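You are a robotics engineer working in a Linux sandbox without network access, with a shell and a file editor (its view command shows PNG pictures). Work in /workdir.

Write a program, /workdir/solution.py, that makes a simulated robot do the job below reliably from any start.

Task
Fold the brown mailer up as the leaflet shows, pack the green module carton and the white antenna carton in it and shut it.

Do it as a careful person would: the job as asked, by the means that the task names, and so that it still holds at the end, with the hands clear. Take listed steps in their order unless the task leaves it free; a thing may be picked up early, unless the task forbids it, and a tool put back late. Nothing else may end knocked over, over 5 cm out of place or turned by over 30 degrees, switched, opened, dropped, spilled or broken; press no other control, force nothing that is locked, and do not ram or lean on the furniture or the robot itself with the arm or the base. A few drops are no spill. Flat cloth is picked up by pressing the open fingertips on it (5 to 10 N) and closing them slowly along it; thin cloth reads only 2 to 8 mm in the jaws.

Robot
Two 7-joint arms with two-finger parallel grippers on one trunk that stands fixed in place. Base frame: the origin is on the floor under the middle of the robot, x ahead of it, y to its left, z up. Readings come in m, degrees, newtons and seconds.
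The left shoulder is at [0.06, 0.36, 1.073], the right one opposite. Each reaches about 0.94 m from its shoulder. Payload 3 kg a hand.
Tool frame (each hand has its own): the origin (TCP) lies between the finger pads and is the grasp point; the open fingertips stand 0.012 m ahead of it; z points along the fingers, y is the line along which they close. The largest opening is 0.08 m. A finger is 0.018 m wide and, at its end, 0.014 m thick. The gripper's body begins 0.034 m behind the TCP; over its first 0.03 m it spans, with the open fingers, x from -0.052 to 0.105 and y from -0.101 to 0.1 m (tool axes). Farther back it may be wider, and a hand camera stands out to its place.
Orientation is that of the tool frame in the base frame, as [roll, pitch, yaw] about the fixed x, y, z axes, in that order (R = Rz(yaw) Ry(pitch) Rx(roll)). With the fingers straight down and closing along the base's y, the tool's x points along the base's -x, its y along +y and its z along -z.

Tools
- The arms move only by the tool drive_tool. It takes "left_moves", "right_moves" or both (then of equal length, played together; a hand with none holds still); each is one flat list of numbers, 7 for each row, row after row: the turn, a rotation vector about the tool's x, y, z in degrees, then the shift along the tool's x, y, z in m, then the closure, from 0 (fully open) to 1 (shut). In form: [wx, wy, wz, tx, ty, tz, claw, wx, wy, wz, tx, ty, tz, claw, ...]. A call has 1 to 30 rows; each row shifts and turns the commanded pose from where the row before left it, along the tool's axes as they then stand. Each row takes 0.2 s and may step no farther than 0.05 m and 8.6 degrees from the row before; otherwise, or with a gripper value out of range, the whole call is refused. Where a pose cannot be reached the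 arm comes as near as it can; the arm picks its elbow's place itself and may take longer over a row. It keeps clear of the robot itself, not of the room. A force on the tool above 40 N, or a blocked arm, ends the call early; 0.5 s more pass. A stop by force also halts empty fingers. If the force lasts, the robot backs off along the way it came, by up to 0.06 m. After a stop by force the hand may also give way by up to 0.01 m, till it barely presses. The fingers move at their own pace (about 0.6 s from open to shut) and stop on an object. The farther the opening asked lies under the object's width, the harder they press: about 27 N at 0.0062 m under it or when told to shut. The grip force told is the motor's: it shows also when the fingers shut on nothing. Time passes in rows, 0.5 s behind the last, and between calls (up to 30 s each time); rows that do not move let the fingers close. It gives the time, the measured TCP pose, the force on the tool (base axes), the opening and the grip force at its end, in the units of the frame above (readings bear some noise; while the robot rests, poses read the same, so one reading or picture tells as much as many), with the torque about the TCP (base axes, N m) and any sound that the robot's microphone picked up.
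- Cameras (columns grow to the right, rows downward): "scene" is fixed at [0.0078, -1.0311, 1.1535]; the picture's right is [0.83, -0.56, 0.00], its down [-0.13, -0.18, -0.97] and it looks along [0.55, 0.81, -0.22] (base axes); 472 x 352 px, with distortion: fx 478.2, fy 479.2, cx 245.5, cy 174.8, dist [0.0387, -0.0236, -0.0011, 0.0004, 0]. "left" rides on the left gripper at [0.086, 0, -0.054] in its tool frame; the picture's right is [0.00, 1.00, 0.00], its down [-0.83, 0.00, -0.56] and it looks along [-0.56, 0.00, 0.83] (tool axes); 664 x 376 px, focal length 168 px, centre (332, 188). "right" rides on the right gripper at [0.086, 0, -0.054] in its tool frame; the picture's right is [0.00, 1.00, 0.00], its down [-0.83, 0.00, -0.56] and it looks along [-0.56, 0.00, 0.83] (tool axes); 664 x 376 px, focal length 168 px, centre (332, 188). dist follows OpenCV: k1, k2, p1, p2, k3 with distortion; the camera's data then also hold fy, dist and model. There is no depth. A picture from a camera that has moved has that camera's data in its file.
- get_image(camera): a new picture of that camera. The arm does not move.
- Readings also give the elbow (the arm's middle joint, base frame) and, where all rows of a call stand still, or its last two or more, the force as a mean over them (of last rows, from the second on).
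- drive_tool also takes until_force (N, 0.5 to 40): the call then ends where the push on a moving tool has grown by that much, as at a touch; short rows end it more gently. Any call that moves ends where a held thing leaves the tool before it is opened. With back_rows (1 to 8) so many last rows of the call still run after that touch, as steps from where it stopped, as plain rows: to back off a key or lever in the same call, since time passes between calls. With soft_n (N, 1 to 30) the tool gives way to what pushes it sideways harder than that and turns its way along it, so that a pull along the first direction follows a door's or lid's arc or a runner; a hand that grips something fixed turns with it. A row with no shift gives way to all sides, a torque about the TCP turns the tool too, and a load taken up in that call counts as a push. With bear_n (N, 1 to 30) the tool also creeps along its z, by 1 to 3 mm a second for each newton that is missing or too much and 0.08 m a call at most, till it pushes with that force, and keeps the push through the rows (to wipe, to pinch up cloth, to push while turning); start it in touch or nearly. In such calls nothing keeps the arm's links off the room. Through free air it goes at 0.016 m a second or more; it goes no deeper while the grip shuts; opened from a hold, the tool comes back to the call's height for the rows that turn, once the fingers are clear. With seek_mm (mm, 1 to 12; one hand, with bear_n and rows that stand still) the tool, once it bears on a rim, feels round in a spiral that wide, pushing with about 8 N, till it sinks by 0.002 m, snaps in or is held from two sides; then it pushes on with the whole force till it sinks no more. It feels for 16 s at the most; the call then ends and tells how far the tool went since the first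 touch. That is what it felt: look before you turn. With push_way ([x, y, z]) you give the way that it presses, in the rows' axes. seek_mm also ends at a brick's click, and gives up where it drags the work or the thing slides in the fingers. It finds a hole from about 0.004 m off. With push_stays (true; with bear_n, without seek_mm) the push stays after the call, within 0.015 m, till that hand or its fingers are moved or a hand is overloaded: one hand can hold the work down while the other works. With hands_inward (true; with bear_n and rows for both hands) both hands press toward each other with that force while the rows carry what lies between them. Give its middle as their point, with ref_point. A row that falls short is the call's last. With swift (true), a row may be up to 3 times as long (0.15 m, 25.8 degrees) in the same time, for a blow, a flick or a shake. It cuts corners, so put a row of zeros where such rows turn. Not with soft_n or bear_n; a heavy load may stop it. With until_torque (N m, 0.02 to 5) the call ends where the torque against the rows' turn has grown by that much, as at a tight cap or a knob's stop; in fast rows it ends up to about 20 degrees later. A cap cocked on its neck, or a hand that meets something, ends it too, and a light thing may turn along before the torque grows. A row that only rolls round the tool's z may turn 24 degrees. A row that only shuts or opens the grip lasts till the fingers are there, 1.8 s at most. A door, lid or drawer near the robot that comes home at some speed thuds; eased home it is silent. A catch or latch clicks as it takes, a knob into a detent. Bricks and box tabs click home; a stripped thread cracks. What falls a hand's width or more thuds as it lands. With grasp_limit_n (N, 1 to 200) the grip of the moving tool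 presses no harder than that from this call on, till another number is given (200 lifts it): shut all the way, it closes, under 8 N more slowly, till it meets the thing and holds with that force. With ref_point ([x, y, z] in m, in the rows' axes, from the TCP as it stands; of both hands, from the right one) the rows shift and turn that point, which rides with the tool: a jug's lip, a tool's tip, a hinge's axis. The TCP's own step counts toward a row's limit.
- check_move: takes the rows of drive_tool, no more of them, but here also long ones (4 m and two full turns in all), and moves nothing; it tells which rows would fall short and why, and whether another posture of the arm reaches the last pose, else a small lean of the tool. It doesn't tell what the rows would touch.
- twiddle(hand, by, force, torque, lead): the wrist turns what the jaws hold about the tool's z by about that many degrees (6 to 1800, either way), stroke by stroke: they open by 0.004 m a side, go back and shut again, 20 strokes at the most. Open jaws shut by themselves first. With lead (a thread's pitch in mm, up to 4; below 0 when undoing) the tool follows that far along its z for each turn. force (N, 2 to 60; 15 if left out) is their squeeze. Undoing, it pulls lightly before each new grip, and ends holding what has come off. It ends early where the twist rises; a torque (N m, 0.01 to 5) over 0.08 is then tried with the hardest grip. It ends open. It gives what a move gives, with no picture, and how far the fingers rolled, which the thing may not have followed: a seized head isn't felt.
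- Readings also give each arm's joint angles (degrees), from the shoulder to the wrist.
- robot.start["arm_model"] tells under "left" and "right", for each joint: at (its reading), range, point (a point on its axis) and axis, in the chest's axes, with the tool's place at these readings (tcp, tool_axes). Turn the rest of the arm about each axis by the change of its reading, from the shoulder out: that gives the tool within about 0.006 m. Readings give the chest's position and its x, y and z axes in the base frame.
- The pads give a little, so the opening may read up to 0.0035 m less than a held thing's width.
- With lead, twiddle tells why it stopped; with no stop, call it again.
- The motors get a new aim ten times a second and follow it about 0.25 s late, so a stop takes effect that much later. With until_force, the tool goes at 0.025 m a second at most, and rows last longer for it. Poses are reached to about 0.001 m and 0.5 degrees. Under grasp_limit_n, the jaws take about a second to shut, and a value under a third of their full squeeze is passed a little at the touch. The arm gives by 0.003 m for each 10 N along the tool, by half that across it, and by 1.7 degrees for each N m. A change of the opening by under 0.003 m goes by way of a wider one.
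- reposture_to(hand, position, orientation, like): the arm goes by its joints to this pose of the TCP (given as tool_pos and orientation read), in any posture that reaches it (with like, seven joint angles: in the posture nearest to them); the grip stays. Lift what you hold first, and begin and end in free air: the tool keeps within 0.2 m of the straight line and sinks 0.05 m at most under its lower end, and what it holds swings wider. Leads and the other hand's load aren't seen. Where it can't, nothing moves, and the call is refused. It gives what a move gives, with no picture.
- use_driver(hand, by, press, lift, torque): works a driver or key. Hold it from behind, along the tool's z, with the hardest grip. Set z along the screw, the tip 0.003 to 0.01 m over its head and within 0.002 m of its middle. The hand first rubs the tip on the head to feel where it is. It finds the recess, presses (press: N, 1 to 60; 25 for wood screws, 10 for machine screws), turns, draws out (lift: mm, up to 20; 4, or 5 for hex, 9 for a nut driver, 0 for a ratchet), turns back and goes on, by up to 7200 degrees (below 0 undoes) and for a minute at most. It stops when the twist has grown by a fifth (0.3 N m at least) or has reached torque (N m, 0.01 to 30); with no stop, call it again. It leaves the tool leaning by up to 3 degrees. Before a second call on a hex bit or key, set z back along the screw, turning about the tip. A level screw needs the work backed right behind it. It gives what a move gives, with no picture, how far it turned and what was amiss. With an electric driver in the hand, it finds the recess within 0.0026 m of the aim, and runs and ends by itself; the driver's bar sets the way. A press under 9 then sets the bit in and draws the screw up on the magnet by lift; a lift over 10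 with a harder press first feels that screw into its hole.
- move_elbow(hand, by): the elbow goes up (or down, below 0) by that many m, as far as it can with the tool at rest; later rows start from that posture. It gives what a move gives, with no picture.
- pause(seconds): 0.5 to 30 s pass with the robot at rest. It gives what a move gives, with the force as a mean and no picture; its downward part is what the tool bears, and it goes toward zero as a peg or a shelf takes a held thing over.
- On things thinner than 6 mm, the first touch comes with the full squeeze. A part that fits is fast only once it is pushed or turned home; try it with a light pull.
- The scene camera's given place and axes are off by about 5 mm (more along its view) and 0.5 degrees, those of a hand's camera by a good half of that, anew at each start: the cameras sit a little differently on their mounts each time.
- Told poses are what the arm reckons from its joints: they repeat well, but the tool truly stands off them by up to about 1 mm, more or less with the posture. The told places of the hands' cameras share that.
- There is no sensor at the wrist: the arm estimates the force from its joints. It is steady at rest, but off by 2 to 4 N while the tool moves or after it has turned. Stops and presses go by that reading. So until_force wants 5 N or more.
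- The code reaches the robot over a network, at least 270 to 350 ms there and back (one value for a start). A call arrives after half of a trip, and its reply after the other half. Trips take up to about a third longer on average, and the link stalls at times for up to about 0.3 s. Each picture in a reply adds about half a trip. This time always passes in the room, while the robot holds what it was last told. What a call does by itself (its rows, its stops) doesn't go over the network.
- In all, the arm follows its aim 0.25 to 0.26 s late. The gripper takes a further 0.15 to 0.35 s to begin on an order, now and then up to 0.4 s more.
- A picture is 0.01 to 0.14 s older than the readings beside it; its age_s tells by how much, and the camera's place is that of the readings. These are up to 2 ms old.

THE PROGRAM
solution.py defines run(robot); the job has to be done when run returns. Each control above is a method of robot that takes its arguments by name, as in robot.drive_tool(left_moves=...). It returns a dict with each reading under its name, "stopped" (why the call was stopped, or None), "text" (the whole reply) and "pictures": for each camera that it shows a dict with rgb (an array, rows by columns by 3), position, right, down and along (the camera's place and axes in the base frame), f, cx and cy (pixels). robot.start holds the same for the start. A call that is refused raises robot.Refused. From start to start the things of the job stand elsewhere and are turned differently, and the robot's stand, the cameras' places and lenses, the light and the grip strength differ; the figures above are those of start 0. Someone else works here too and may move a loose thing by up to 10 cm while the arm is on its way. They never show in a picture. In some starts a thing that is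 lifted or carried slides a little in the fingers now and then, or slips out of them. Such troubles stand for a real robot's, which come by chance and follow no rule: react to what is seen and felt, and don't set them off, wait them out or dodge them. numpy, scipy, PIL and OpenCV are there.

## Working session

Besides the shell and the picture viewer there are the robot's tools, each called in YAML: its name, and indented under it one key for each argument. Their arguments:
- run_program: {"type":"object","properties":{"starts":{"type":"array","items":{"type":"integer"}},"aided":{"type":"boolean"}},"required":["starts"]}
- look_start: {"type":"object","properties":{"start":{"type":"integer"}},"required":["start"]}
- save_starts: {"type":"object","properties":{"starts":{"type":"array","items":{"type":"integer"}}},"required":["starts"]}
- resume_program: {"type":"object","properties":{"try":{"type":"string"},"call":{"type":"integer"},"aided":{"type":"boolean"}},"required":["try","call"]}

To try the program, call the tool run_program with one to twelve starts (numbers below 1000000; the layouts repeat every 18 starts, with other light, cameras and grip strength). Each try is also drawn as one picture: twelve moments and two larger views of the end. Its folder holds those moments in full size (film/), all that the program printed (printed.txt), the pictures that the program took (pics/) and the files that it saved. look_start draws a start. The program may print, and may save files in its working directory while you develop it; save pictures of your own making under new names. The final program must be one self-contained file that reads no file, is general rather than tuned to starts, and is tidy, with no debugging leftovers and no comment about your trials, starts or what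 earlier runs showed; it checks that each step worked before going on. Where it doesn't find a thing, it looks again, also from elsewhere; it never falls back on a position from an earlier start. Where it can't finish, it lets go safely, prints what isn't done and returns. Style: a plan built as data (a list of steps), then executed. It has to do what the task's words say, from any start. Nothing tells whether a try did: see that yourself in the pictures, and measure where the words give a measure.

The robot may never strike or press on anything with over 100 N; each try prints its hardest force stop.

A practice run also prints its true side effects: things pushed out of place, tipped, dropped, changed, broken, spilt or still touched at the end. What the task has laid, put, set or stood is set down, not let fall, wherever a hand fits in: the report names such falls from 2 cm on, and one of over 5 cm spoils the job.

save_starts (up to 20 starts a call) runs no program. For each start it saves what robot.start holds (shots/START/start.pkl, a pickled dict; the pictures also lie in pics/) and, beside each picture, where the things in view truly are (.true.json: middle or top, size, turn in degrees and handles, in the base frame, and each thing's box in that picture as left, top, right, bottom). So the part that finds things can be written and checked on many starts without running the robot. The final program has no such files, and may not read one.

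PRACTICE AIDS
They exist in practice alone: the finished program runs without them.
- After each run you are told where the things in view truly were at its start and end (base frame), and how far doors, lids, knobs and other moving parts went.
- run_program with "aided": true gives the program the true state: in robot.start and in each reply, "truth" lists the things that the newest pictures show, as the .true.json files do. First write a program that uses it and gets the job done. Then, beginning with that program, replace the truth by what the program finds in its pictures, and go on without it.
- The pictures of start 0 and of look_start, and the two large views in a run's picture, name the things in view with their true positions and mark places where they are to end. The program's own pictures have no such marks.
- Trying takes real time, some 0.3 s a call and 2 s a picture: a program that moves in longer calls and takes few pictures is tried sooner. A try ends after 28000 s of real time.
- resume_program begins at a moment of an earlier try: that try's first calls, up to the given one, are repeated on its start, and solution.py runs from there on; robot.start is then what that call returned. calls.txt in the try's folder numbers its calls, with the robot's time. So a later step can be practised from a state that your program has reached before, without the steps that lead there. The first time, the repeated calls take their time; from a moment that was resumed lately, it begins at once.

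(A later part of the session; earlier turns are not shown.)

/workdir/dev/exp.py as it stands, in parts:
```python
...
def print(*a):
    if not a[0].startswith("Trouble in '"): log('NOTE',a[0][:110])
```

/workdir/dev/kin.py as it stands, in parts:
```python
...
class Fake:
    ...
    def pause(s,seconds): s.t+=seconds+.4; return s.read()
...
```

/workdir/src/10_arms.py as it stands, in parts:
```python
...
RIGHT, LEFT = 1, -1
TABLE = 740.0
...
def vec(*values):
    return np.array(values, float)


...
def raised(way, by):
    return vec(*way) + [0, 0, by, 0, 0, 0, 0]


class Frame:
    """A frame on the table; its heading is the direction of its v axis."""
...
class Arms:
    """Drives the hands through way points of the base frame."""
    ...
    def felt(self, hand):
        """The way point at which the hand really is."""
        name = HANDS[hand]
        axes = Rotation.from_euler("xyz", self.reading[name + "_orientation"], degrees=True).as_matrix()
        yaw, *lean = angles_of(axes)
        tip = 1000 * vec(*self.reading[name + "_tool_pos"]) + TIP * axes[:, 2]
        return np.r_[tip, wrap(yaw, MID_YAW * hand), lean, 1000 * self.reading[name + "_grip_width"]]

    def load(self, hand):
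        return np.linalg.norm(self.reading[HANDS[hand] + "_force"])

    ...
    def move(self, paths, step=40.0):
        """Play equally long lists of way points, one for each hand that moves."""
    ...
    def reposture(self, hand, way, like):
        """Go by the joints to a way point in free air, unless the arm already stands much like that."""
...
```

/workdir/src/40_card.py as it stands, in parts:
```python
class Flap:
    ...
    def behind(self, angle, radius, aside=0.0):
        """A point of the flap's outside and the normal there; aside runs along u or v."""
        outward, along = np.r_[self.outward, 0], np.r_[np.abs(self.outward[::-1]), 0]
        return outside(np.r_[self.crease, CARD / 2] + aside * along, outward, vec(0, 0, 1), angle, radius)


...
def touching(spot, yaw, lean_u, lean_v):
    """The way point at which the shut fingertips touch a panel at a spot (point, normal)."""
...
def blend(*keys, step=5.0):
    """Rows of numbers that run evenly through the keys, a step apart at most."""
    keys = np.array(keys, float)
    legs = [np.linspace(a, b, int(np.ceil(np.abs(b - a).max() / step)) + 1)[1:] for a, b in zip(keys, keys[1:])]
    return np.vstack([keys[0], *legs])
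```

View /workdir/pics/m.png

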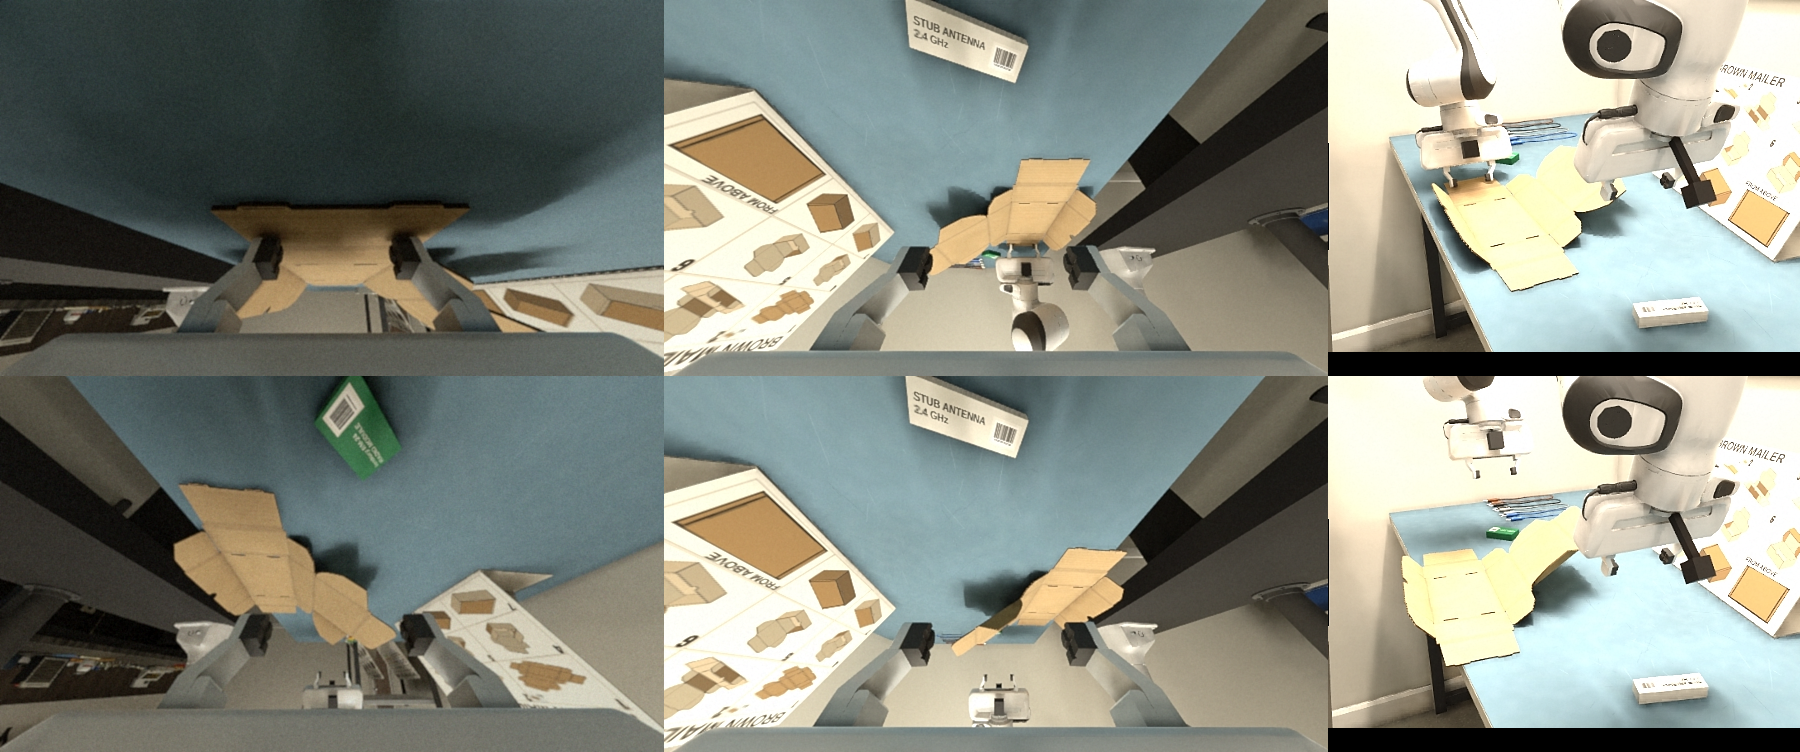

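resume_program:
  try: "082_start4017"
  call: 113
  aided: true

```text
start 4017: the program ran to its end; ended at 230 s after 3 calls; force stops 1, the hardest at 40 N; side effects: trial box left inner is still touched; trial box right dust is still touched; picture: runs/083_start4017/film.png
truly, at the start (base frame, m): brown mailer middle [0.592, -0.002, 0.741], turned 101.0 degrees; green module carton middle [0.584, 0.344, 0.749], turned 135.0 degrees; brown mailer inside top [0.588, -0.003, 0.743], turned 101.0 degrees; white antenna carton middle [0.583, -0.358, 0.749], turned 163.0 degrees; brown mailer left back ear middle [0.525, -0.14, 0.741], turned to 0.0 degrees (shut 90.0, open 0.0); brown mailer left lid wing middle [0.431, -0.146, 0.741], turned to 0.0 degrees (shut 90.0, open 0.0); brown mailer left inner wall middle [0.63, -0.198, 0.741], turned to 0.0 degrees (shut 90.0, open 0.0); brown mailer left wall top middle [0.624, -0.164, 0.741], turned to 0.0 degrees (shut 90.0, open 0.0); brown mailer left outer wall middle [0.617, -0.13, 0.741], turned to 0.0 degrees (shut 90.0, open 0.0); brown mailer right inner wall middle [0.554, 0.193, 0.741], turned to 0.0 degrees (shut 90.0, open 0.0); brown mailer right wall top middle [0.561, 0.16, 0.741], turned to 0.0 degrees (shut 90.0, open 0.0); brown mailer right front ear middle [0.659, 0.135, 0.741], turned to -0.0 degrees (shut 90.0, open 0.0); brown mailer right outer wall middle [0.568, 0.125, 0.741], turned to 0.0 degrees (shut 90.0, open 0.0); brown mailer right back ear middle [0.479, 0.101, 0.741], turned to 0.0 degrees (shut 90.0, open 0.0); brown mailer back wall middle [0.501, -0.02, 0.741], turned to -0.0 degrees (shut 90.0, open 0.0); brown mailer lid middle [0.411, -0.037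, 0.741], turned to 0.0 degrees (shut 90.0, open 0.0)
truly, at the end (base frame, m): brown mailer middle [0.442, 0.021, 0.772], turned -96.0 degrees; green module carton middle [0.584, 0.344, 0.749], turned 135.0 degrees; brown mailer inside top [0.446, 0.021, 0.773], turned -96.0 degrees; white antenna carton middle [0.583, -0.358, 0.749], turned 163.0 degrees; brown mailer left inner wall middle [0.464, 0.216, 0.741], turned to 4.5 degrees (shut 90.0, open 0.0); brown mailer right lid wing middle [0.566, -0.082, 0.892], turned to 4.1 degrees (shut 90.0, open 0.0); brown mailer left wall top middle [0.46, 0.182, 0.742], turned to 4.9 degrees (shut 90.0, open 0.0); brown mailer left outer wall middle [0.456, 0.148, 0.747], turned to 2.2 degrees (shut 90.0, open 0.0); brown mailer right back ear middle [0.508, -0.102, 0.82], turned to 0.7 degrees (shut 90.0, open 0.0); brown mailer left back ear middle [0.535, 0.136, 0.771], turned to 0.0 degrees (shut 90.0, open 0.0); brown mailer left front ear middle [0.375, 0.154, 0.77], turned to 0.2 degrees (shut 90.0, open 0.0); brown mailer lid middle [0.579, 0.025, 0.868], turned to 1.1 degrees (shut 90.0, open 0.0); brown mailer tuck flap middle [0.633, 0.033, 0.936], turned to 0.0 degrees (shut 90.0, open 0.0); brown mailer back wall middle [0.523, 0.017, 0.796], turned to 52.0 degrees (shut 90.0, open 0.0); brown mailer left lid wing middle [0.592, 0.133, 0.846], turned to 0.4 degrees (shut 90.0, open 0.0); brown mailer right outer wall middle [0.427, -0.105, 0.798], turned to 0.2 degrees (shut 90.0, open 0.0)
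truly, parts that move: brown mailer left back ear turns from 90 (shut) to 0 (open) degrees: 0 at the start, 0 to 0.2 on the way, 0 at the end; brown mailer left lid wing turns from 90 (shut) to 0 (open) degrees: 0 at the start, 0 to 0.4 on the way, 0.4 at the end; brown mailer left inner wall turns from 90 (shut) to 0 (open) degrees: 0 at the start, 0 to 4.5 on the way, 4.5 at the end; brown mailer left wall top turns from 90 (shut) to 0 (open) degrees: 0 at the start, -0.5 to 4.9 on the way, 4.9 at the end; brown mailer left outer wall turns from 90 (shut) to 0 (open) degrees: 0 at the start, -0.1 to 2.2 on the way, 2.2 at the end; brown mailer right inner wall turns from 90 (shut) to 0 (open) degrees: 0 at the start, -0.3 to 0.2 on the way, -0.3 at the end; brown mailer right wall top turns from 90 (shut) to 0 (open) degrees: 0 at the start, -0.4 to 0.3 on the way, -0.4 at the end; brown mailer right front ear turns from 90 (shut) to 0 (open) degrees: -0 at the start, -0 to 0.9 on the way, 0.8 at the end
t: 228.3
left_tool_pos: [0.4653, 0.2146, 0.7578]
left_orientation: [179.9, 21.8, 89.2]
left_force: [-6.5, 1.4, 2.3]
left_torque: [-0.13, -0.37, 0.17]
left_grip_width: 0.0663
left_gripper_force: 0.5
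left_joint angles: [13.8, 23.9, 6.6, 142.6, 71.6, 18.9, -140.6]
left_elbow: [0.255, 0.3019, 1.3289]
right_tool_pos: [0.5818, -0.0978, 0.8836]
right_orientation: [-148.7, -55.4, 73.2]
right_force: [-1.1, -4.9, -1.4]
right_torque: [0.25, -0.12, -0.1]
right_grip_width: 0.0
right_gripper_force: 25.3
right_joint angles: [8.0, 31.0, 3.7, 112.3, 64.2, 70.4, 59.0]
right_elbow: [0.2901, -0.322, 1.301]
right joints allow a turn about the tool's z of: [60.0, -270.0]
chest position: [-0.0001, 0.0, 1.073]
chest axes: [[1.0, 0.0, 0.0001], [0.0, 1.0, 0.0001], [-0.0001, -0.0001, 1.0]]
stops so far: 1, the hardest at 40 N
{'': ([0.442, 0.021, 0.772], -96.0, 12), 'inside': (None, -96.0, None), 'left inner wall': 4.5, 'right lid wing': 4.1, 'left wall top': 4.9, 'left outer wall': 2.2, 'right back ear': 0.7, 'left back ear': 0.0, 'left front ear': 0.2, 'lid': 1.1, 'tuck flap': 0.0, 'back wall': 52.0, 'left lid wing': 0.4, 'right outer wall': 0.2}
```

```bash
cd /workdir; python3 - <<'E'
import json,glob,numpy as np
for d in sorted(glob.glob('runs/082_*')):
    o=[]
    for f in sorted(glob.glob(d+'/pics/*_left.json')):
        j=json.load(open(f)); 
        p=np.array(j['position'])*1000; R=np.array([j['right'],j['down'],j['along']]).T
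        C=np.array([[0,1,0],[-.83,0,-.56],[-.56,0,.83]]).T; C/=np.linalg.norm(C,axis=0); T=R@C.T; tip=p+T@np.array([-86,0,66])
        if tip[2]<760: o.append((f[-13:-10],np.round(tip-[0,0,740],1).tolist()))
    print(d[-4:],o[:3])
E
awk '/STEP 5 /,/STEP 7 /' runs/080_start3014/log.txt | cut -c1-170 | sed -n 11,40p
```

```text
4014 [('100', [468.4, 192.1, 7.1]), ('118', [468.5, 192.0, 7.1]), ('133', [468.9, 192.1, 7.0])]
4015 [('121', [425.7, 191.4, 7.0]), ('138', [426.3, 191.4, 6.9]), ('153', [426.8, 191.2, 6.9])]
4016 [('121', [462.5, 164.5, 6.8]), ('138', [463.1, 164.5, 7.0]), ('153', [463.6, 163.8, 6.9])]
4017 [('130', [464.7, 210.7, 6.9]), ('171', [424.6, 245.5, 6.9]), ('199', [424.4, 247.3, 6.7])]
4018 [('100', [476.9, 192.1, 6.9]), ('118', [477.8, 192.3, 7.1]), ('133', [478.6, 191.9, 7.0])]
4019 [('121', [456.6, 170.7, 7.1]), ('138', [456.5, 170.8, 6.9]), ('153', [457.6, 170.5, 7.0])]
4020 [('129', [467.7, 208.5, 7.0]), ('146', [467.9, 208.5, 7.0]), ('161', [468.4, 208.4, 7.2])]
4021 [('127', [461.1, 175.8, 6.7]), ('145', [460.9, 176.1, 6.7]), ('160', [461.8, 176.1, 6.5])]
4022 [('127', [462.9, 172.2, 6.9]), ('144', [463.5, 172.0, 6.8]), ('159', [464.6, 171.4, 7.1])]
4023 [('135', [466.7, 208.6, 7.0]), ('151', [467.5, 208.9, 7.0]), ('166', [468.2, 208.9, 7.1])]
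4024 [('102', [481.9, 196.6, 6.8]), ('120', [482.8, 196.5, 7.0]), ('135', [483.3, 196.4, 6.8])]
4025 [('140', [464.1, 206.0, 7.3]), ('156', [464.8, 206.0, 7.2]), ('171', [465.5, 205.9, 7.5])]
180.7 R 58 -61 48 90 0 0 0 w2.9 | box=(464,-16,744,0,2) bw=34 fw=87
182.3 R 58 -61 43 90 0 0 0 err [0.2 0.2 2.1] w2.9 | box=(464,-16,742,0,0) fw=89
185.0 L -190 0 50 -90 -22 0 66 | 
186.5 L -190 0 14 -90 -22 0 66 | 
189.2 L -190 0 -2 -90 -22 0 66 err [0.6 0.5 7.3] 24N | 
192.0 R 58 -61 43 90 0 0 46 err [ 0.4 -0.6  2.8] | fw=68
193.4 R 58 -61 88 90 0 0 46 | fw=51
196.4 R 287 96 170 89 20 0 80 err [ 1.3 -0.6  0.4] | 
198.1 reposture 1 [-0.2 -0.9  0.4  0.   0.   0.1] [1, 6, 1, 136, 31, 42, -112]
   see#11 [462.2 -15.6  -0. ] 0.66 ERR [-1.6  0.5  0. ] bw=32/32 | 
STEP 6 fold the back wall 202.0
208.7 R 165 194 130 -90 55 0 0 | 
210.5 R 165 194 31 -90 55 0 0 | 
217.3 R 108 114 137 -90 57 21 0 | box=(464,-15,760,0,7) bw=68 l=2 liw=3 low=2 lwt=3 rlw=6
224.2 R 65 2 106 -90 33 32 0 | box=(464,-16,742,0,0) bw=122 l=5 liw=0 low=0 lwt=0 rlw=2
227.6 R 30 38 52 -90 20 32 0 | bw=124 l=2
231.5 R 30 13 28 -90 20 28 0 err [-0.2  6.8  8.5] | bw=145 lbe=-15 rbe=-15
251.2 R 101 51 141 -90 48 28 0 | bw=99 lbe=-21 rbe=-21
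258.1 R 190 127 132 -90 58 20 0 | bw=90
264.9 R 284 98 170 90 20 0 80 | 
   see#12 [461.5 -15.2  -0.3] 0.73 ERR [-1.8  0.9 -0.2] bw=91/90 | 
STEP 7 fold the front wall 268.5
```

```bash
cd /workdir && cat > solution.py <<'E'
def run(robot):
    r=robot.start
    print([l for l in r['text'].split('\n') if 'force' in l or 'pos' in l or not l.startswith(('left','right','chest'))])
    r=robot.pause(seconds=1)
    print([l for l in r['text'].split('\n') if '_force' in l or 'l_pos' in l])
E
grep -h "L -190 0 -2\|R 190 0 -2" runs/078_*/log.txt runs/080_*/log.txt | grep -o "err.*|" | awk '{print $(NF-1)}' | sort | uniq -c | sort -k2 | tr '\n' ' '
```

```text
      9 24N       9 25N       2 26N       3 27N       1 7.1]       1 7.2]       1 7.3]       3 7.4]       1 7.5]       3 7.6]       8 7.7]       3 7.8]       4 7.9]       2 8.2]       4 ]       1 w65.3 
```

resume_program:
  try: "082_start4017"
  call: 103

```text
start 4017: the program ran to its end; ended at 204 s after 1 calls; force stops 1, the hardest at 40 N; side effects: trial box front is still touched; trial box left inner is still touched; picture: runs/084_start4017/film.png
truly, at the start (base frame, m): brown mailer middle [0.592, -0.002, 0.741], turned 101.0 degrees; green module carton middle [0.584, 0.344, 0.749], turned 135.0 degrees; brown mailer inside top [0.588, -0.003, 0.743], turned 101.0 degrees; white antenna carton middle [0.583, -0.358, 0.749], turned 163.0 degrees; brown mailer left back ear middle [0.525, -0.14, 0.741], turned to 0.0 degrees (shut 90.0, open 0.0); brown mailer left lid wing middle [0.431, -0.146, 0.741], turned to 0.0 degrees (shut 90.0, open 0.0); brown mailer left inner wall middle [0.63, -0.198, 0.741], turned to 0.0 degrees (shut 90.0, open 0.0); brown mailer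 left wall top middle [0.624, -0.164, 0.741], turned to 0.0 degrees (shut 90.0, open 0.0); brown mailer left outer wall middle [0.617, -0.13, 0.741], turned to 0.0 degrees (shut 90.0, open 0.0); brown mailer right inner wall middle [0.554, 0.193, 0.741], turned to 0.0 degrees (shut 90.0, open 0.0); brown mailer right wall top middle [0.561, 0.16, 0.741], turned to 0.0 degrees (shut 90.0, open 0.0); brown mailer right front ear middle [0.659, 0.135, 0.741], turned to -0.0 degrees (shut 90.0, open 0.0); brown mailer right outer wall middle [0.568, 0.125, 0.741], turned to 0.0 degrees (shut 90.0, open 0.0); brown mailer right back ear middle [0.479, 0.101, 0.741], turned to 0.0 degrees (shut 90.0, open 0.0); brown mailer back wall middle [0.501, -0.02, 0.741], turned to -0.0 degrees (shut 90.0, open 0.0); brown mailer lid middle [0.411, -0.037, 0.741], turned to 0.0 degrees (shut 90.0, open 0.0)
truly, at the end (base frame, m): brown mailer middle [0.466, 0.021, 0.742], turned -90.0 degrees; green module carton middle [0.584, 0.344, 0.749], turned 135.0 degrees; brown mailer inside top [0.47, 0.02, 0.743], turned -90.0 degrees; white antenna carton middle [0.583, -0.358, 0.749], turned 163.0 degrees; brown mailer left inner wall middle [0.467, 0.22, 0.741], turned to 0.3 degrees (shut 90.0, open 0.0); brown mailer left wall top middle [0.467, 0.185, 0.741], turned to -0.1 degrees (shut 90.0, open 0.0); brown mailer front wall middle [0.404, 0.021, 0.773], turned to 89.1 degrees (shut 90.0, open 0.0); brown mailer left outer wall middle [0.466, 0.151, 0.742], turned to -0.1 degrees (shut 90.0, open 0.0); brown mailer right front ear middle [0.403, -0.102, 0.772], turned to 0.8 degrees (shut 90.0, open 0.0); brown mailer left front ear middle [0.404, 0.143, 0.772], turned to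 0.1 degrees (shut 90.0, open 0.0); brown mailer right outer wall middle [0.465, -0.109, 0.742], turned to 0.1 degrees (shut 90.0, open 0.0); brown mailer left back ear middle [0.553, 0.142, 0.759], turned to 0.2 degrees (shut 90.0, open 0.0); brown mailer right wall top middle [0.465, -0.144, 0.742], turned to 0.3 degrees (shut 90.0, open 0.0); brown mailer right inner wall middle [0.464, -0.179, 0.742], turned to 0.2 degrees (shut 90.0, open 0.0); brown mailer back wall middle [0.553, 0.02, 0.759], turned to 33.9 degrees (shut 90.0, open 0.0); brown mailer right back ear middle [0.551, -0.102, 0.759], turned to 0.8 degrees (shut 90.0, open 0.0)
truly, parts that move: brown mailer left back ear turns from 90 (shut) to 0 (open) degrees: 0 at the start, 0 to 0.2 on the way, 0.2 at the end; brown mailer left lid wing turns from 90 (shut) to 0 (open) degrees: 0 at the start, 0 to 0.4 on the way, 0.4 at the end; brown mailer left inner wall turns from 90 (shut) to 0 (open) degrees: 0 at the start, 0 to 0.3 on the way, 0.3 at the end; brown mailer left wall top turns from 90 (shut) to 0 (open) degrees: 0 at the start, -0.1 to 0 on the way, -0.1 at the end; brown mailer left outer wall turns from 90 (shut) to 0 (open) degrees: 0 at the start, -0.1 to 0.5 on the way, -0.1 at the end; brown mailer right inner wall turns from 90 (shut) to 0 (open) degrees: 0 at the start, 0 to 0.2 on the way, 0.2 at the end; brown mailer right wall top turns from 90 (shut) to 0 (open) degrees: 0 at the start, 0 to 0.3 on the way, 0.3 at the end; brown mailer right front ear turns from 90 (shut) to 0 (open) degrees: -0 at the start, -0 to 0.9 on the way, 0.8 at the end
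['t: 201.5', 'left_tool_pos: [0.4655, 0.2144, 0.7573]', 'left_force: [-6.9, -0.5, 23.5]', 'left_gripper_force: 0.5', 'right_tool_pos: [0.403, -0.0378, 0.7964]', 'right_force: [7.2, 0.5, -0.6]', 'right_gripper_force: 32.6', 'chest position: [-0.0004, -0.0001, 1.073]', 'stops so far: 1, the hardest at 40 N']
['left_tool_pos: [0.4655, 0.2144, 0.7573]', 'left_force: [-6.9, -0.5, 23.6]', 'left_gripper_force: 0.3', 'right_tool_pos: [0.403, -0.0378, 0.7964]', 'right_force: [7.3, 0.6, -0.3]', 'right_gripper_force: 33.2']
```

```bash
cd /workdir && (cat src/10_arms.py; cat <<'E'
def run(robot):
    a=Arms(robot)
    def say(s): print(s,a.reading['left_force'],a.felt(LEFT)[:3].round(1))
    say('start')
    w=a.aim[RIGHT].copy(); w[6]=46; a.move({RIGHT:[w]}); say('open')
    a.move({RIGHT:[raised(w,45)]},15); say('up')
    R=vec(560, -300, TABLE + 170, 90, 0, -20, 80)
    a.move({RIGHT:[raised(w,70),R]}); say('out'); print(a.reading['right_joint angles'])
    a.reposture(RIGHT,R,(3, 8, 0, 136, 31, 41, -112)); say('reposture')
    a.reading=robot.pause(seconds=1); say('pause')
    a.move({RIGHT:[raised(R,10)]}); say('moved')
    a.reading=robot.pause(seconds=8); say('pause')
E
) > solution.py
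```

```text
(no output)
```

resume_program:
  try: "082_start4017"
  call: 103

```text
start 4017: the program ran to its end; ended at 224 s after 8 calls; force stops 0; side effects: trial box left inner is still touched; picture: runs/085_start4017/film.png
truly, at the start (base frame, m): brown mailer middle [0.592, -0.002, 0.741], turned 101.0 degrees; green module carton middle [0.584, 0.344, 0.749], turned 135.0 degrees; brown mailer inside top [0.588, -0.003, 0.743], turned 101.0 degrees; white antenna carton middle [0.583, -0.358, 0.749], turned 163.0 degrees; brown mailer left back ear middle [0.525, -0.14, 0.741], turned to 0.0 degrees (shut 90.0, open 0.0); brown mailer left lid wing middle [0.431, -0.146, 0.741], turned to 0.0 degrees (shut 90.0, open 0.0); brown mailer left inner wall middle [0.63, -0.198, 0.741], turned to 0.0 degrees (shut 90.0, open 0.0); brown mailer left wall top middle [0.624, -0.164, 0.741], turned to 0.0 degrees (shut 90.0, open 0.0); brown mailer left outer wall middle [0.617, -0.13, 0.741], turned to 0.0 degrees (shut 90.0, open 0.0); brown mailer right inner wall middle [0.554, 0.193, 0.741], turned to 0.0 degrees (shut 90.0, open 0.0); brown mailer right wall top middle [0.561, 0.16, 0.741], turned to 0.0 degrees (shut 90.0, open 0.0); brown mailer right front ear middle [0.659, 0.135, 0.741], turned to -0.0 degrees (shut 90.0, open 0.0); brown mailer right outer wall middle [0.568, 0.125, 0.741], turned to 0.0 degrees (shut 90.0, open 0.0); brown mailer right back ear middle [0.479, 0.101, 0.741], turned to 0.0 degrees (shut 90.0, open 0.0); brown mailer back wall middle [0.501, -0.02, 0.741], turned to -0.0 degrees (shut 90.0, open 0.0); brown mailer lid middle [0.411, -0.037, 0.741], turned to 0.0 degrees (shut 90.0,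 open 0.0)
truly, at the end (base frame, m): brown mailer middle [0.466, 0.02, 0.742], turned -90.0 degrees; green module carton middle [0.584, 0.344, 0.749], turned 135.0 degrees; brown mailer inside top [0.47, 0.02, 0.743], turned -90.0 degrees; white antenna carton middle [0.583, -0.358, 0.749], turned 163.0 degrees; brown mailer left inner wall middle [0.467, 0.22, 0.741], turned to 0.6 degrees (shut 90.0, open 0.0); brown mailer left wall top middle [0.467, 0.185, 0.741], turned to -0.5 degrees (shut 90.0, open 0.0); brown mailer left outer wall middle [0.467, 0.15, 0.742], turned to -0.0 degrees (shut 90.0, open 0.0); brown mailer left front ear middle [0.386, 0.143, 0.765], turned to 0.1 degrees (shut 90.0, open 0.0); brown mailer left back ear middle [0.553, 0.142, 0.758], turned to 0.2 degrees (shut 90.0, open 0.0); brown mailer left lid wing middle [0.633, 0.13, 0.808], turned to 0.4 degrees (shut 90.0, open 0.0); brown mailer front wall middle [0.385, 0.021, 0.766], turned to 51.0 degrees (shut 90.0, open 0.0); brown mailer back wall middle [0.554, 0.02, 0.758], turned to 32.2 degrees (shut 90.0, open 0.0); brown mailer right inner wall middle [0.465, -0.179, 0.742], turned to -0.1 degrees (shut 90.0, open 0.0); brown mailer right lid wing middle [0.631, -0.091, 0.808], turned to 0.9 degrees (shut 90.0, open 0.0); brown mailer lid middle [0.631, 0.02, 0.807], turned to -0.2 degrees (shut 90.0, open 0.0); brown mailer right wall top middle [0.465, -0.144, 0.742], turned to 0.1 degrees (shut 90.0, open 0.0)
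truly, parts that move: brown mailer left back ear turns from 90 (shut) to 0 (open) degrees: 0 at the start, 0 to 0.2 on the way, 0.2 at the end; brown mailer left lid wing turns from 90 (shut) to 0 (open) degrees: 0 at the start, 0 to 0.4 on the way, 0.4 at the end; brown mailer left inner wall turns from 90 (shut) to 0 (open) degrees: 0 at the start, 0 to 0.6 on the way, 0.6 at the end; brown mailer left wall top turns from 90 (shut) to 0 (open) degrees: 0 at the start, -0.5 to 0 on the way, -0.5 at the end; brown mailer left outer wall turns from 90 (shut) to 0 (open) degrees: 0 at the start, -0.1 to 0.1 on the way, -0 at the end; brown mailer right inner wall turns from 90 (shut) to 0 (open) degrees: 0 at the start, -0.1 to 0.2 on the way, -0.1 at the end; brown mailer right wall top turns from 90 (shut) to 0 (open) degrees: 0 at the start, 0 to 0.3 on the way, 0.1 at the end; brown mailer right front ear turns from 90 (shut) to 0 (open) degrees: -0 at the start, -0 to 0.8 on the way, 0.8 at the end
start [-7.0, -0.6, 23.6] [465.5 209.9 746.2]
open [-6.8, -0.5, 23.2] [465.5 209.9 746.2]
up [-6.1, -0.3, 22.5] [465.5 210.  746.2]
out [-6.7, -0.1, 23.1] [465.6 210.  746.2]
[-29.0, 7.7, 31.3, 135.8, 25.0, 40.0, -107.7]
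reposture [-7.3, 0.4, 23.0] [465.6 210.  746.2]
pause [-7.1, 0.6, 23.0] [465.6 210.  746.2]
moved [-7.2, 0.2, 22.9] [465.6 210.  746.2]
pause [-7.4, 0.2, 22.8] [465.6 210.  746.2]
```

```bash
cd /workdir && (cat src/[1-5]*.py; cat <<'E'
def run(robot):
    j=Job(robot); a=j.arms; j.box=Frame(465,20.5,0)
    def say(s):
        T=a.reading.get('truth',[]); T=T['things'] if isinstance(T,dict) else T
        print(s,a.reading['left_force'],a.felt(LEFT)[:3].round(1),a.reading['right_force'],[(t['centre'],t['yaw'],t['tilt']) if t['name']=='brown mailer' else t['now'] for t in T if t['name'] in('brown mailer','brown mailer back wall')],[l for l in a.reading['text'].split('\n') if not l.startswith(('left','right','chest','t:','stops'))])
    say('start')
    w=a.aim[RIGHT].copy(); w[6]=46; a.move({RIGHT:[w]})
    a.move({RIGHT:[raised(w,45)]},15)
    R=vec(*REST)
    a.move({RIGHT:[raised(w,70),R]})
    a.reposture(RIGHT,R,REST_POSTURE); say('reposture')
    j.holds[LEFT]='flat'
    def pushing(angle, radius, u, lean_u, lean_v):
        return touching(BACK_FLAP.behind(angle, radius, u), -90, lean_u, lean_v)
    j.hop(RIGHT, pushing(18, 135, 165, 55, 0), 130); say('hop')
    K=blend((18, 135, 165, 55, 0), (18, 135, 110, 55, 0), (35, 138, 110, 60, 0), (70, 145, 108, 58, 20),(125, 140, 106, 50, 28))
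    j.go(RIGHT,*[pushing(*k) for k in K[:14]],step=12); say(K[13])
    for i in range(14,len(K),2):
        j.go(RIGHT,*[pushing(*k) for k in K[i:i+2]],step=12); say(K[i:i+2][-1][0])
E
) > solution.py
```

```text
(no output)
```

resume_program:
  try: "082_start4017"
  call: 103
  aided: true

```text
start 4017: the program ran to its end; ended at 240 s after 18 calls; force stops 0; side effects: trial box right dust is still touched; trial box left inner is still touched; picture: runs/086_start4017/film.png
truly, at the start (base frame, m): brown mailer middle [0.592, -0.002, 0.741], turned 101.0 degrees; green module carton middle [0.584, 0.344, 0.749], turned 135.0 degrees; brown mailer inside top [0.588, -0.003, 0.743], turned 101.0 degrees; white antenna carton middle [0.583, -0.358, 0.749], turned 163.0 degrees; brown mailer left back ear middle [0.525, -0.14, 0.741], turned to 0.0 degrees (shut 90.0, open 0.0); brown mailer left lid wing middle [0.431, -0.146, 0.741], turned to 0.0 degrees (shut 90.0, open 0.0); brown mailer left inner wall middle [0.63, -0.198, 0.741], turned to 0.0 degrees (shut 90.0, open 0.0); brown mailer left wall top middle [0.624, -0.164, 0.741], turned to 0.0 degrees (shut 90.0, open 0.0); brown mailer left outer wall middle [0.617, -0.13, 0.741], turned to 0.0 degrees (shut 90.0, open 0.0); brown mailer right inner wall middle [0.554, 0.193, 0.741], turned to 0.0 degrees (shut 90.0, open 0.0); brown mailer right wall top middle [0.561, 0.16, 0.741], turned to 0.0 degrees (shut 90.0, open 0.0); brown mailer right front ear middle [0.659, 0.135, 0.741], turned to -0.0 degrees (shut 90.0, open 0.0); brown mailer right outer wall middle [0.568, 0.125, 0.741], turned to 0.0 degrees (shut 90.0, open 0.0); brown mailer right back ear middle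 [0.479, 0.101, 0.741], turned to 0.0 degrees (shut 90.0, open 0.0); brown mailer back wall middle [0.501, -0.02, 0.741], turned to -0.0 degrees (shut 90.0, open 0.0); brown mailer lid middle [0.411, -0.037, 0.741], turned to 0.0 degrees (shut 90.0, open 0.0)
truly, at the end (base frame, m): brown mailer middle [0.465, 0.02, 0.742], turned -90.0 degrees; brown mailer inside top [0.469, 0.02, 0.743], turned -90.0 degrees; white antenna carton middle [0.583, -0.358, 0.749], turned 163.0 degrees; brown mailer left inner wall middle [0.467, 0.22, 0.741], turned to 0.6 degrees (shut 90.0, open 0.0); brown mailer right lid wing middle [0.456, -0.089, 0.845], turned to 3.7 degrees (shut 90.0, open 0.0); brown mailer left wall top middle [0.467, 0.185, 0.741], turned to -0.6 degrees (shut 90.0, open 0.0); brown mailer left outer wall middle [0.466, 0.15, 0.742], turned to 0.2 degrees (shut 90.0, open 0.0); brown mailer left back ear middle [0.513, 0.143, 0.767], turned to -1.3 degrees (shut 90.0, open 0.0); brown mailer left front ear middle [0.386, 0.144, 0.765], turned to 0.2 degrees (shut 90.0, open 0.0); brown mailer right back ear middle [0.51, -0.102, 0.768], turned to 0.6 degrees (shut 90.0, open 0.0); brown mailer lid middle [0.459, 0.021, 0.844], turned to 4.4 degrees (shut 90.0, open 0.0); brown mailer left lid wing middle [0.459, 0.131, 0.844], turned to 0.4 degrees (shut 90.0, open 0.0); brown mailer right outer wall middle [0.464, -0.11, 0.742], turned to -0.2 degrees (shut 90.0, open 0.0); brown mailer right front ear middle [0.384, -0.101, 0.766], turned to 0.7 degrees (shut 90.0, open 0.0); brown mailer tuck flap middle [0.407, 0.022, 0.915], turned to 0.0 degrees (shut 90.0, open 0.0); brown mailer right wall top middle [0.464, -0.144, 0.742], turned to 0.3 degrees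 (shut 90.0, open 0.0)
truly, parts that move: brown mailer left back ear turns from 90 (shut) to 0 (open) degrees: 0 at the start, -2.1 to 0.2 on the way, -1.3 at the end; brown mailer left lid wing turns from 90 (shut) to 0 (open) degrees: 0 at the start, 0 to 0.4 on the way, 0.4 at the end; brown mailer left inner wall turns from 90 (shut) to 0 (open) degrees: 0 at the start, 0 to 3.6 on the way, 0.6 at the end; brown mailer left wall top turns from 90 (shut) to 0 (open) degrees: 0 at the start, -0.6 to 3.3 on the way, -0.6 at the end; brown mailer left outer wall turns from 90 (shut) to 0 (open) degrees: 0 at the start, -0.3 to 2.2 on the way, 0.2 at the end; brown mailer right inner wall turns from 90 (shut) to 0 (open) degrees: 0 at the start, 0 to 0.2 on the way, 0.2 at the end; brown mailer right wall top turns from 90 (shut) to 0 (open) degrees: 0 at the start, 0 to 0.3 on the way, 0.3 at the end; brown mailer right front ear turns from 90 (shut) to 0 (open) degrees: -0 at the start, -0 to 0.8 on the way, 0.7 at the end
start [-7.0, -0.6, 23.6] [465.5 209.9 746.2] [7.4, 0.7, -0.3] [([0.466, 0.021, 0.742], -90.0, 0), 33.9] []
reposture [-6.5, 0.6, 22.1] [465.6 210.  746.2] [5.9, -1.7, -1.5] [([0.466, 0.02, 0.742], -90.0, 0), 30.8] []
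hop [-7.4, -0.3, 22.2] [465.7 210.  746.2] [-2.3, -3.7, -1.0] [([0.466, 0.02, 0.742], -90.0, 0)] []
[ 26.5 136.5 110.   57.5   0. ] [-6.8, 0.1, 20.3] [465.7 210.1 746.2] [-2.4, -3.9, -2.1] [([0.466, 0.02, 0.744], -90.0, 1), 35.7] []
35.0 [-7.9, 0.5, 22.4] [465.7 210.1 746.2] [-2.0, -5.1, -1.1] [([0.466, 0.02, 0.745], -90.0, 2), 41.2] []
45.0 [-7.8, 0.6, 22.6] [465.7 210.1 746.2] [-1.7, -4.0, -1.5] [([0.466, 0.021, 0.751], -90.0, 4), 45.8] []
55.0 [-8.1, 1.3, 22.2] [465.7 210.1 746.2] [-1.2, -4.0, -1.4] [([0.466, 0.021, 0.756], -90.0, 6), 50.7] []
65.0 [-7.8, 1.0, 22.7] [465.7 210.1 746.2] [-1.4, -4.2, -2.6] [([0.466, 0.021, 0.759], -90.0, 7), 57.8] []
75.0 [-7.8, 0.8, 23.1] [465.7 210.1 746.2] [-1.0, -2.5, -1.6] [([0.466, 0.021, 0.76], -90.0, 7), 67.8] []
85.0 [-7.4, 0.4, 22.6] [465.7 210.1 746.2] [-0.9, -3.3, -0.9] [([0.466, 0.021, 0.76], -90.0, 7), 78.8] []
95.0 [-7.6, 0.5, 23.8] [465.7 210.1 746.2] [-0.1, -1.3, -1.0] [([0.466, 0.022, 0.76], -90.0, 7)] []
105.0 [-6.9, 0.7, 22.6] [465.7 210.1 746.2] [0.0, -2.5, -1.3] [([0.466, 0.022, 0.762], -90.0, 8)] []
115.0 [-7.0, 0.8, 23.2] [465.6 210.1 746.2] [-0.5, -3.4, -1.7] [([0.465, 0.022, 0.763], -90.0, 8)] []
125.0 [-7.1, 1.2, 23.8] [465.7 210.1 746.2] [-1.0, -2.8, -0.9] [([0.465, 0.02, 0.742], -90.0, 0)] []
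```

```bash
cd /workdir && cat > solution.py <<'E'
def run(robot):
    r=robot.start
    print([l for l in r['text'].split('\n') if 'force' in l or 'pos' in l or 'joint' in l or not l.startswith(('left','right','chest'))])
    r=robot.pause(seconds=1)
    print([l for l in r['text'].split('\n') if '_force' in l or 'l_pos' in l])
E
```

```text
(no output)
```

resume_program:
  try: "082_start4017"
  call: 107

```text
start 4017: the program ran to its end; ended at 212 s after 1 calls; force stops 0; side effects: trial box left inner is still touched; picture: runs/087_start4017/film.png
truly, at the start (base frame, m): brown mailer middle [0.592, -0.002, 0.741], turned 101.0 degrees; green module carton middle [0.584, 0.344, 0.749], turned 135.0 degrees; brown mailer inside top [0.588, -0.003, 0.743], turned 101.0 degrees; white antenna carton middle [0.583, -0.358, 0.749], turned 163.0 degrees; brown mailer left back ear middle [0.525, -0.14, 0.741], turned to 0.0 degrees (shut 90.0, open 0.0); brown mailer left lid wing middle [0.431, -0.146, 0.741], turned to 0.0 degrees (shut 90.0, open 0.0); brown mailer left inner wall middle [0.63, -0.198, 0.741], turned to 0.0 degrees (shut 90.0, open 0.0); brown mailer left wall top middle [0.624, -0.164, 0.741], turned to 0.0 degrees (shut 90.0, open 0.0); brown mailer left outer wall middle [0.617, -0.13, 0.741], turned to 0.0 degrees (shut 90.0, open 0.0); brown mailer right inner wall middle [0.554, 0.193, 0.741], turned to 0.0 degrees (shut 90.0, open 0.0); brown mailer right wall top middle [0.561, 0.16, 0.741], turned to 0.0 degrees (shut 90.0, open 0.0); brown mailer right front ear middle [0.659, 0.135, 0.741], turned to -0.0 degrees (shut 90.0, open 0.0); brown mailer right outer wall middle [0.568, 0.125, 0.741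], turned to 0.0 degrees (shut 90.0, open 0.0); brown mailer right back ear middle [0.479, 0.101, 0.741], turned to 0.0 degrees (shut 90.0, open 0.0); brown mailer back wall middle [0.501, -0.02, 0.741], turned to -0.0 degrees (shut 90.0, open 0.0); brown mailer lid middle [0.411, -0.037, 0.741], turned to 0.0 degrees (shut 90.0, open 0.0)
truly, at the end (base frame, m): brown mailer middle [0.466, 0.02, 0.741], turned -90.0 degrees; green module carton middle [0.584, 0.344, 0.749], turned 135.0 degrees; brown mailer inside top [0.47, 0.02, 0.743], turned -90.0 degrees; white antenna carton middle [0.583, -0.358, 0.749], turned 163.0 degrees; brown mailer left inner wall middle [0.467, 0.22, 0.741], turned to 0.3 degrees (shut 90.0, open 0.0); brown mailer left wall top middle [0.467, 0.185, 0.742], turned to -0.3 degrees (shut 90.0, open 0.0); brown mailer left outer wall middle [0.466, 0.15, 0.742], turned to 0.0 degrees (shut 90.0, open 0.0); brown mailer left front ear middle [0.386, 0.143, 0.765], turned to 0.1 degrees (shut 90.0, open 0.0); brown mailer left back ear middle [0.554, 0.142, 0.757], turned to 0.2 degrees (shut 90.0, open 0.0); brown mailer left lid wing middle [0.634, 0.13, 0.806], turned to 0.4 degrees (shut 90.0, open 0.0); brown mailer front wall middle [0.384, 0.021, 0.766], turned to 50.7 degrees (shut 90.0, open 0.0); brown mailer back wall middle [0.554, 0.02, 0.758], turned to 31.4 degrees (shut 90.0, open 0.0); brown mailer right inner wall middle [0.465, -0.179, 0.742], turned to -0.3 degrees (shut 90.0, open 0.0); brown mailer right lid wing middle [0.632, -0.091, 0.806], turned to 0.9 degrees (shut 90.0, open 0.0); brown mailer right wall top middle [0.465, -0.144, 0.742], turned to -0.4 degrees (shut 90.0, open 0.0); brown mailer right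 back ear middle [0.552, -0.102, 0.757], turned to 0.7 degrees (shut 90.0, open 0.0)
truly, parts that move: brown mailer left back ear turns from 90 (shut) to 0 (open) degrees: 0 at the start, 0 to 0.2 on the way, 0.2 at the end; brown mailer left lid wing turns from 90 (shut) to 0 (open) degrees: 0 at the start, 0 to 0.4 on the way, 0.4 at the end; brown mailer left inner wall turns from 90 (shut) to 0 (open) degrees: 0 at the start, 0 to 0.6 on the way, 0.3 at the end; brown mailer left wall top turns from 90 (shut) to 0 (open) degrees: 0 at the start, -0.5 to 0 on the way, -0.3 at the end; brown mailer left outer wall turns from 90 (shut) to 0 (open) degrees: 0 at the start, -0.1 to 1.3 on the way, 0 at the end; brown mailer right inner wall turns from 90 (shut) to 0 (open) degrees: 0 at the start, -0.3 to 0.2 on the way, -0.3 at the end; brown mailer right wall top turns from 90 (shut) to 0 (open) degrees: 0 at the start, -0.4 to 0.3 on the way, -0.4 at the end; brown mailer right front ear turns from 90 (shut) to 0 (open) degrees: -0 at the start, -0 to 0.8 on the way, 0.8 at the end
['t: 210.3', 'left_tool_pos: [0.4654, 0.2146, 0.7578]', 'left_force: [-4.6, 1.5, 1.6]', 'left_gripper_force: 0.4', 'left_joint angles: [13.8, 23.9, 6.5, 142.6, 71.6, 18.9, -140.6]', 'right_tool_pos: [0.56, -0.3039, 0.9215]', 'right_force: [5.6, -1.1, -0.2]', 'right_gripper_force: 0.1', 'right_joint angles: [1.3, 6.3, 0.8, 135.5, 31.1, 41.9, -111.9]', 'chest position: [0.0, 0.0001, 1.073]', 'stops so far: 1, the hardest at 40 N']
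['left_tool_pos: [0.4654, 0.2146, 0.7578]', 'left_force: [-4.8, 1.2, 1.7]', 'left_gripper_force: 0.2', 'right_tool_pos: [0.5598, -0.3042, 0.9215]', 'right_force: [6.3, -1.4, -0.7]', 'right_gripper_force: 0.0']
```

resume_program:
  try: "082_start4017"
  call: 104

```text
start 4017: the program ran to its end; ended at 206 s after 1 calls; force stops 0; side effects: trial box front is still touched; trial box left inner is still touched; picture: runs/088_start4017/film.png
truly, at the start (base frame, m): brown mailer middle [0.592, -0.002, 0.741], turned 101.0 degrees; green module carton middle [0.584, 0.344, 0.749], turned 135.0 degrees; brown mailer inside top [0.588, -0.003, 0.743], turned 101.0 degrees; white antenna carton middle [0.583, -0.358, 0.749], turned 163.0 degrees; brown mailer left back ear middle [0.525, -0.14, 0.741], turned to 0.0 degrees (shut 90.0, open 0.0); brown mailer left lid wing middle [0.431, -0.146, 0.741], turned to 0.0 degrees (shut 90.0, open 0.0); brown mailer left inner wall middle [0.63, -0.198, 0.741], turned to 0.0 degrees (shut 90.0, open 0.0); brown mailer left wall top middle [0.624, -0.164, 0.741], turned to 0.0 degrees (shut 90.0, open 0.0); brown mailer left outer wall middle [0.617, -0.13, 0.741], turned to 0.0 degrees (shut 90.0, open 0.0); brown mailer right inner wall middle [0.554, 0.193, 0.741], turned to 0.0 degrees (shut 90.0, open 0.0); brown mailer right wall top middle [0.561, 0.16, 0.741], turned to 0.0 degrees (shut 90.0, open 0.0); brown mailer right front ear middle [0.659, 0.135, 0.741], turned to -0.0 degrees (shut 90.0, open 0.0); brown mailer right outer wall middle [0.568, 0.125, 0.741], turned to 0.0 degrees (shut 90.0, open 0.0); brown mailer right back ear middle [0.479, 0.101, 0.741], turned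 to 0.0 degrees (shut 90.0, open 0.0); brown mailer back wall middle [0.501, -0.02, 0.741], turned to -0.0 degrees (shut 90.0, open 0.0); brown mailer lid middle [0.411, -0.037, 0.741], turned to 0.0 degrees (shut 90.0, open 0.0)
truly, at the end (base frame, m): brown mailer middle [0.466, 0.021, 0.743], turned -90.0 degrees; brown mailer inside top [0.47, 0.021, 0.745], turned -90.0 degrees; white antenna carton middle [0.583, -0.358, 0.749], turned 163.0 degrees; brown mailer left inner wall middle [0.467, 0.22, 0.741], turned to 0.6 degrees (shut 90.0, open 0.0); brown mailer left wall top middle [0.467, 0.185, 0.741], turned to -0.0 degrees (shut 90.0, open 0.0); brown mailer front wall middle [0.393, 0.021, 0.772], turned to 68.0 degrees (shut 90.0, open 0.0); brown mailer left outer wall middle [0.466, 0.151, 0.742], turned to -0.0 degrees (shut 90.0, open 0.0); brown mailer right front ear middle [0.393, -0.101, 0.773], turned to 0.8 degrees (shut 90.0, open 0.0); brown mailer left front ear middle [0.394, 0.144, 0.77], turned to 0.1 degrees (shut 90.0, open 0.0); brown mailer right outer wall middle [0.465, -0.109, 0.745], turned to 0.1 degrees (shut 90.0, open 0.0); brown mailer left back ear middle [0.553, 0.143, 0.759], turned to 0.2 degrees (shut 90.0, open 0.0); brown mailer right wall top middle [0.465, -0.144, 0.745], turned to 0.3 degrees (shut 90.0, open 0.0); brown mailer right inner wall middle [0.465, -0.179, 0.746], turned to 0.2 degrees (shut 90.0, open 0.0); brown mailer back wall middle [0.554, 0.02, 0.761], turned to 33.9 degrees (shut 90.0, open 0.0); brown mailer right back ear middle [0.551, -0.102, 0.762], turned to 0.8 degrees (shut 90.0, open 0.0); brown mailer left lid wing middle [0.631, 0.131, 0.811], turned to 0.4 degrees (shut 90.0,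 open 0.0)
truly, parts that move: brown mailer left back ear turns from 90 (shut) to 0 (open) degrees: 0 at the start, 0 to 0.2 on the way, 0.2 at the end; brown mailer left lid wing turns from 90 (shut) to 0 (open) degrees: 0 at the start, 0 to 0.4 on the way, 0.4 at the end; brown mailer left inner wall turns from 90 (shut) to 0 (open) degrees: 0 at the start, 0 to 0.6 on the way, 0.6 at the end; brown mailer left wall top turns from 90 (shut) to 0 (open) degrees: 0 at the start, -0.1 to 0 on the way, -0 at the end; brown mailer left outer wall turns from 90 (shut) to 0 (open) degrees: 0 at the start, -0.1 to 0 on the way, -0 at the end; brown mailer right inner wall turns from 90 (shut) to 0 (open) degrees: 0 at the start, 0 to 0.2 on the way, 0.2 at the end; brown mailer right wall top turns from 90 (shut) to 0 (open) degrees: 0 at the start, 0 to 0.3 on the way, 0.3 at the end; brown mailer right front ear turns from 90 (shut) to 0 (open) degrees: -0 at the start, -0 to 0.8 on the way, 0.8 at the end
['t: 203.5', 'left_tool_pos: [0.4655, 0.2144, 0.7573]', 'left_force: [-6.8, -0.7, 23.5]', 'left_mean force: [-6.83, -0.58, 23.5]', 'left_gripper_force: 0.0', 'left_joint angles: [13.9, 24.1, 6.5, 142.5, 71.7, 18.9, -140.7]', 'right_tool_pos: [0.4024, -0.0384, 0.7951]', 'right_force: [5.4, -1.0, -0.8]', 'right_mean force: [6.23, -0.4, -0.36]', 'right_gripper_force: 0.6', 'right_joint angles: [11.1, 23.2, 27.4, 140.7, -29.5, 21.2, -25.3]', "right joints allow a turn about the tool's z of: [210.0, -210.0]", 'chest position: [-0.0004, -0.0001, 1.073]', 'stops so far: 1, the hardest at 40 N']
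['left_tool_pos: [0.4655, 0.2144, 0.7573]', 'left_force: [-6.8, -0.6, 23.4]', 'left_gripper_force: 0.8', 'right_tool_pos: [0.4024, -0.0384, 0.7952]', 'right_force: [5.5, -1.1, -0.8]', 'right_gripper_force: 1.0']
```

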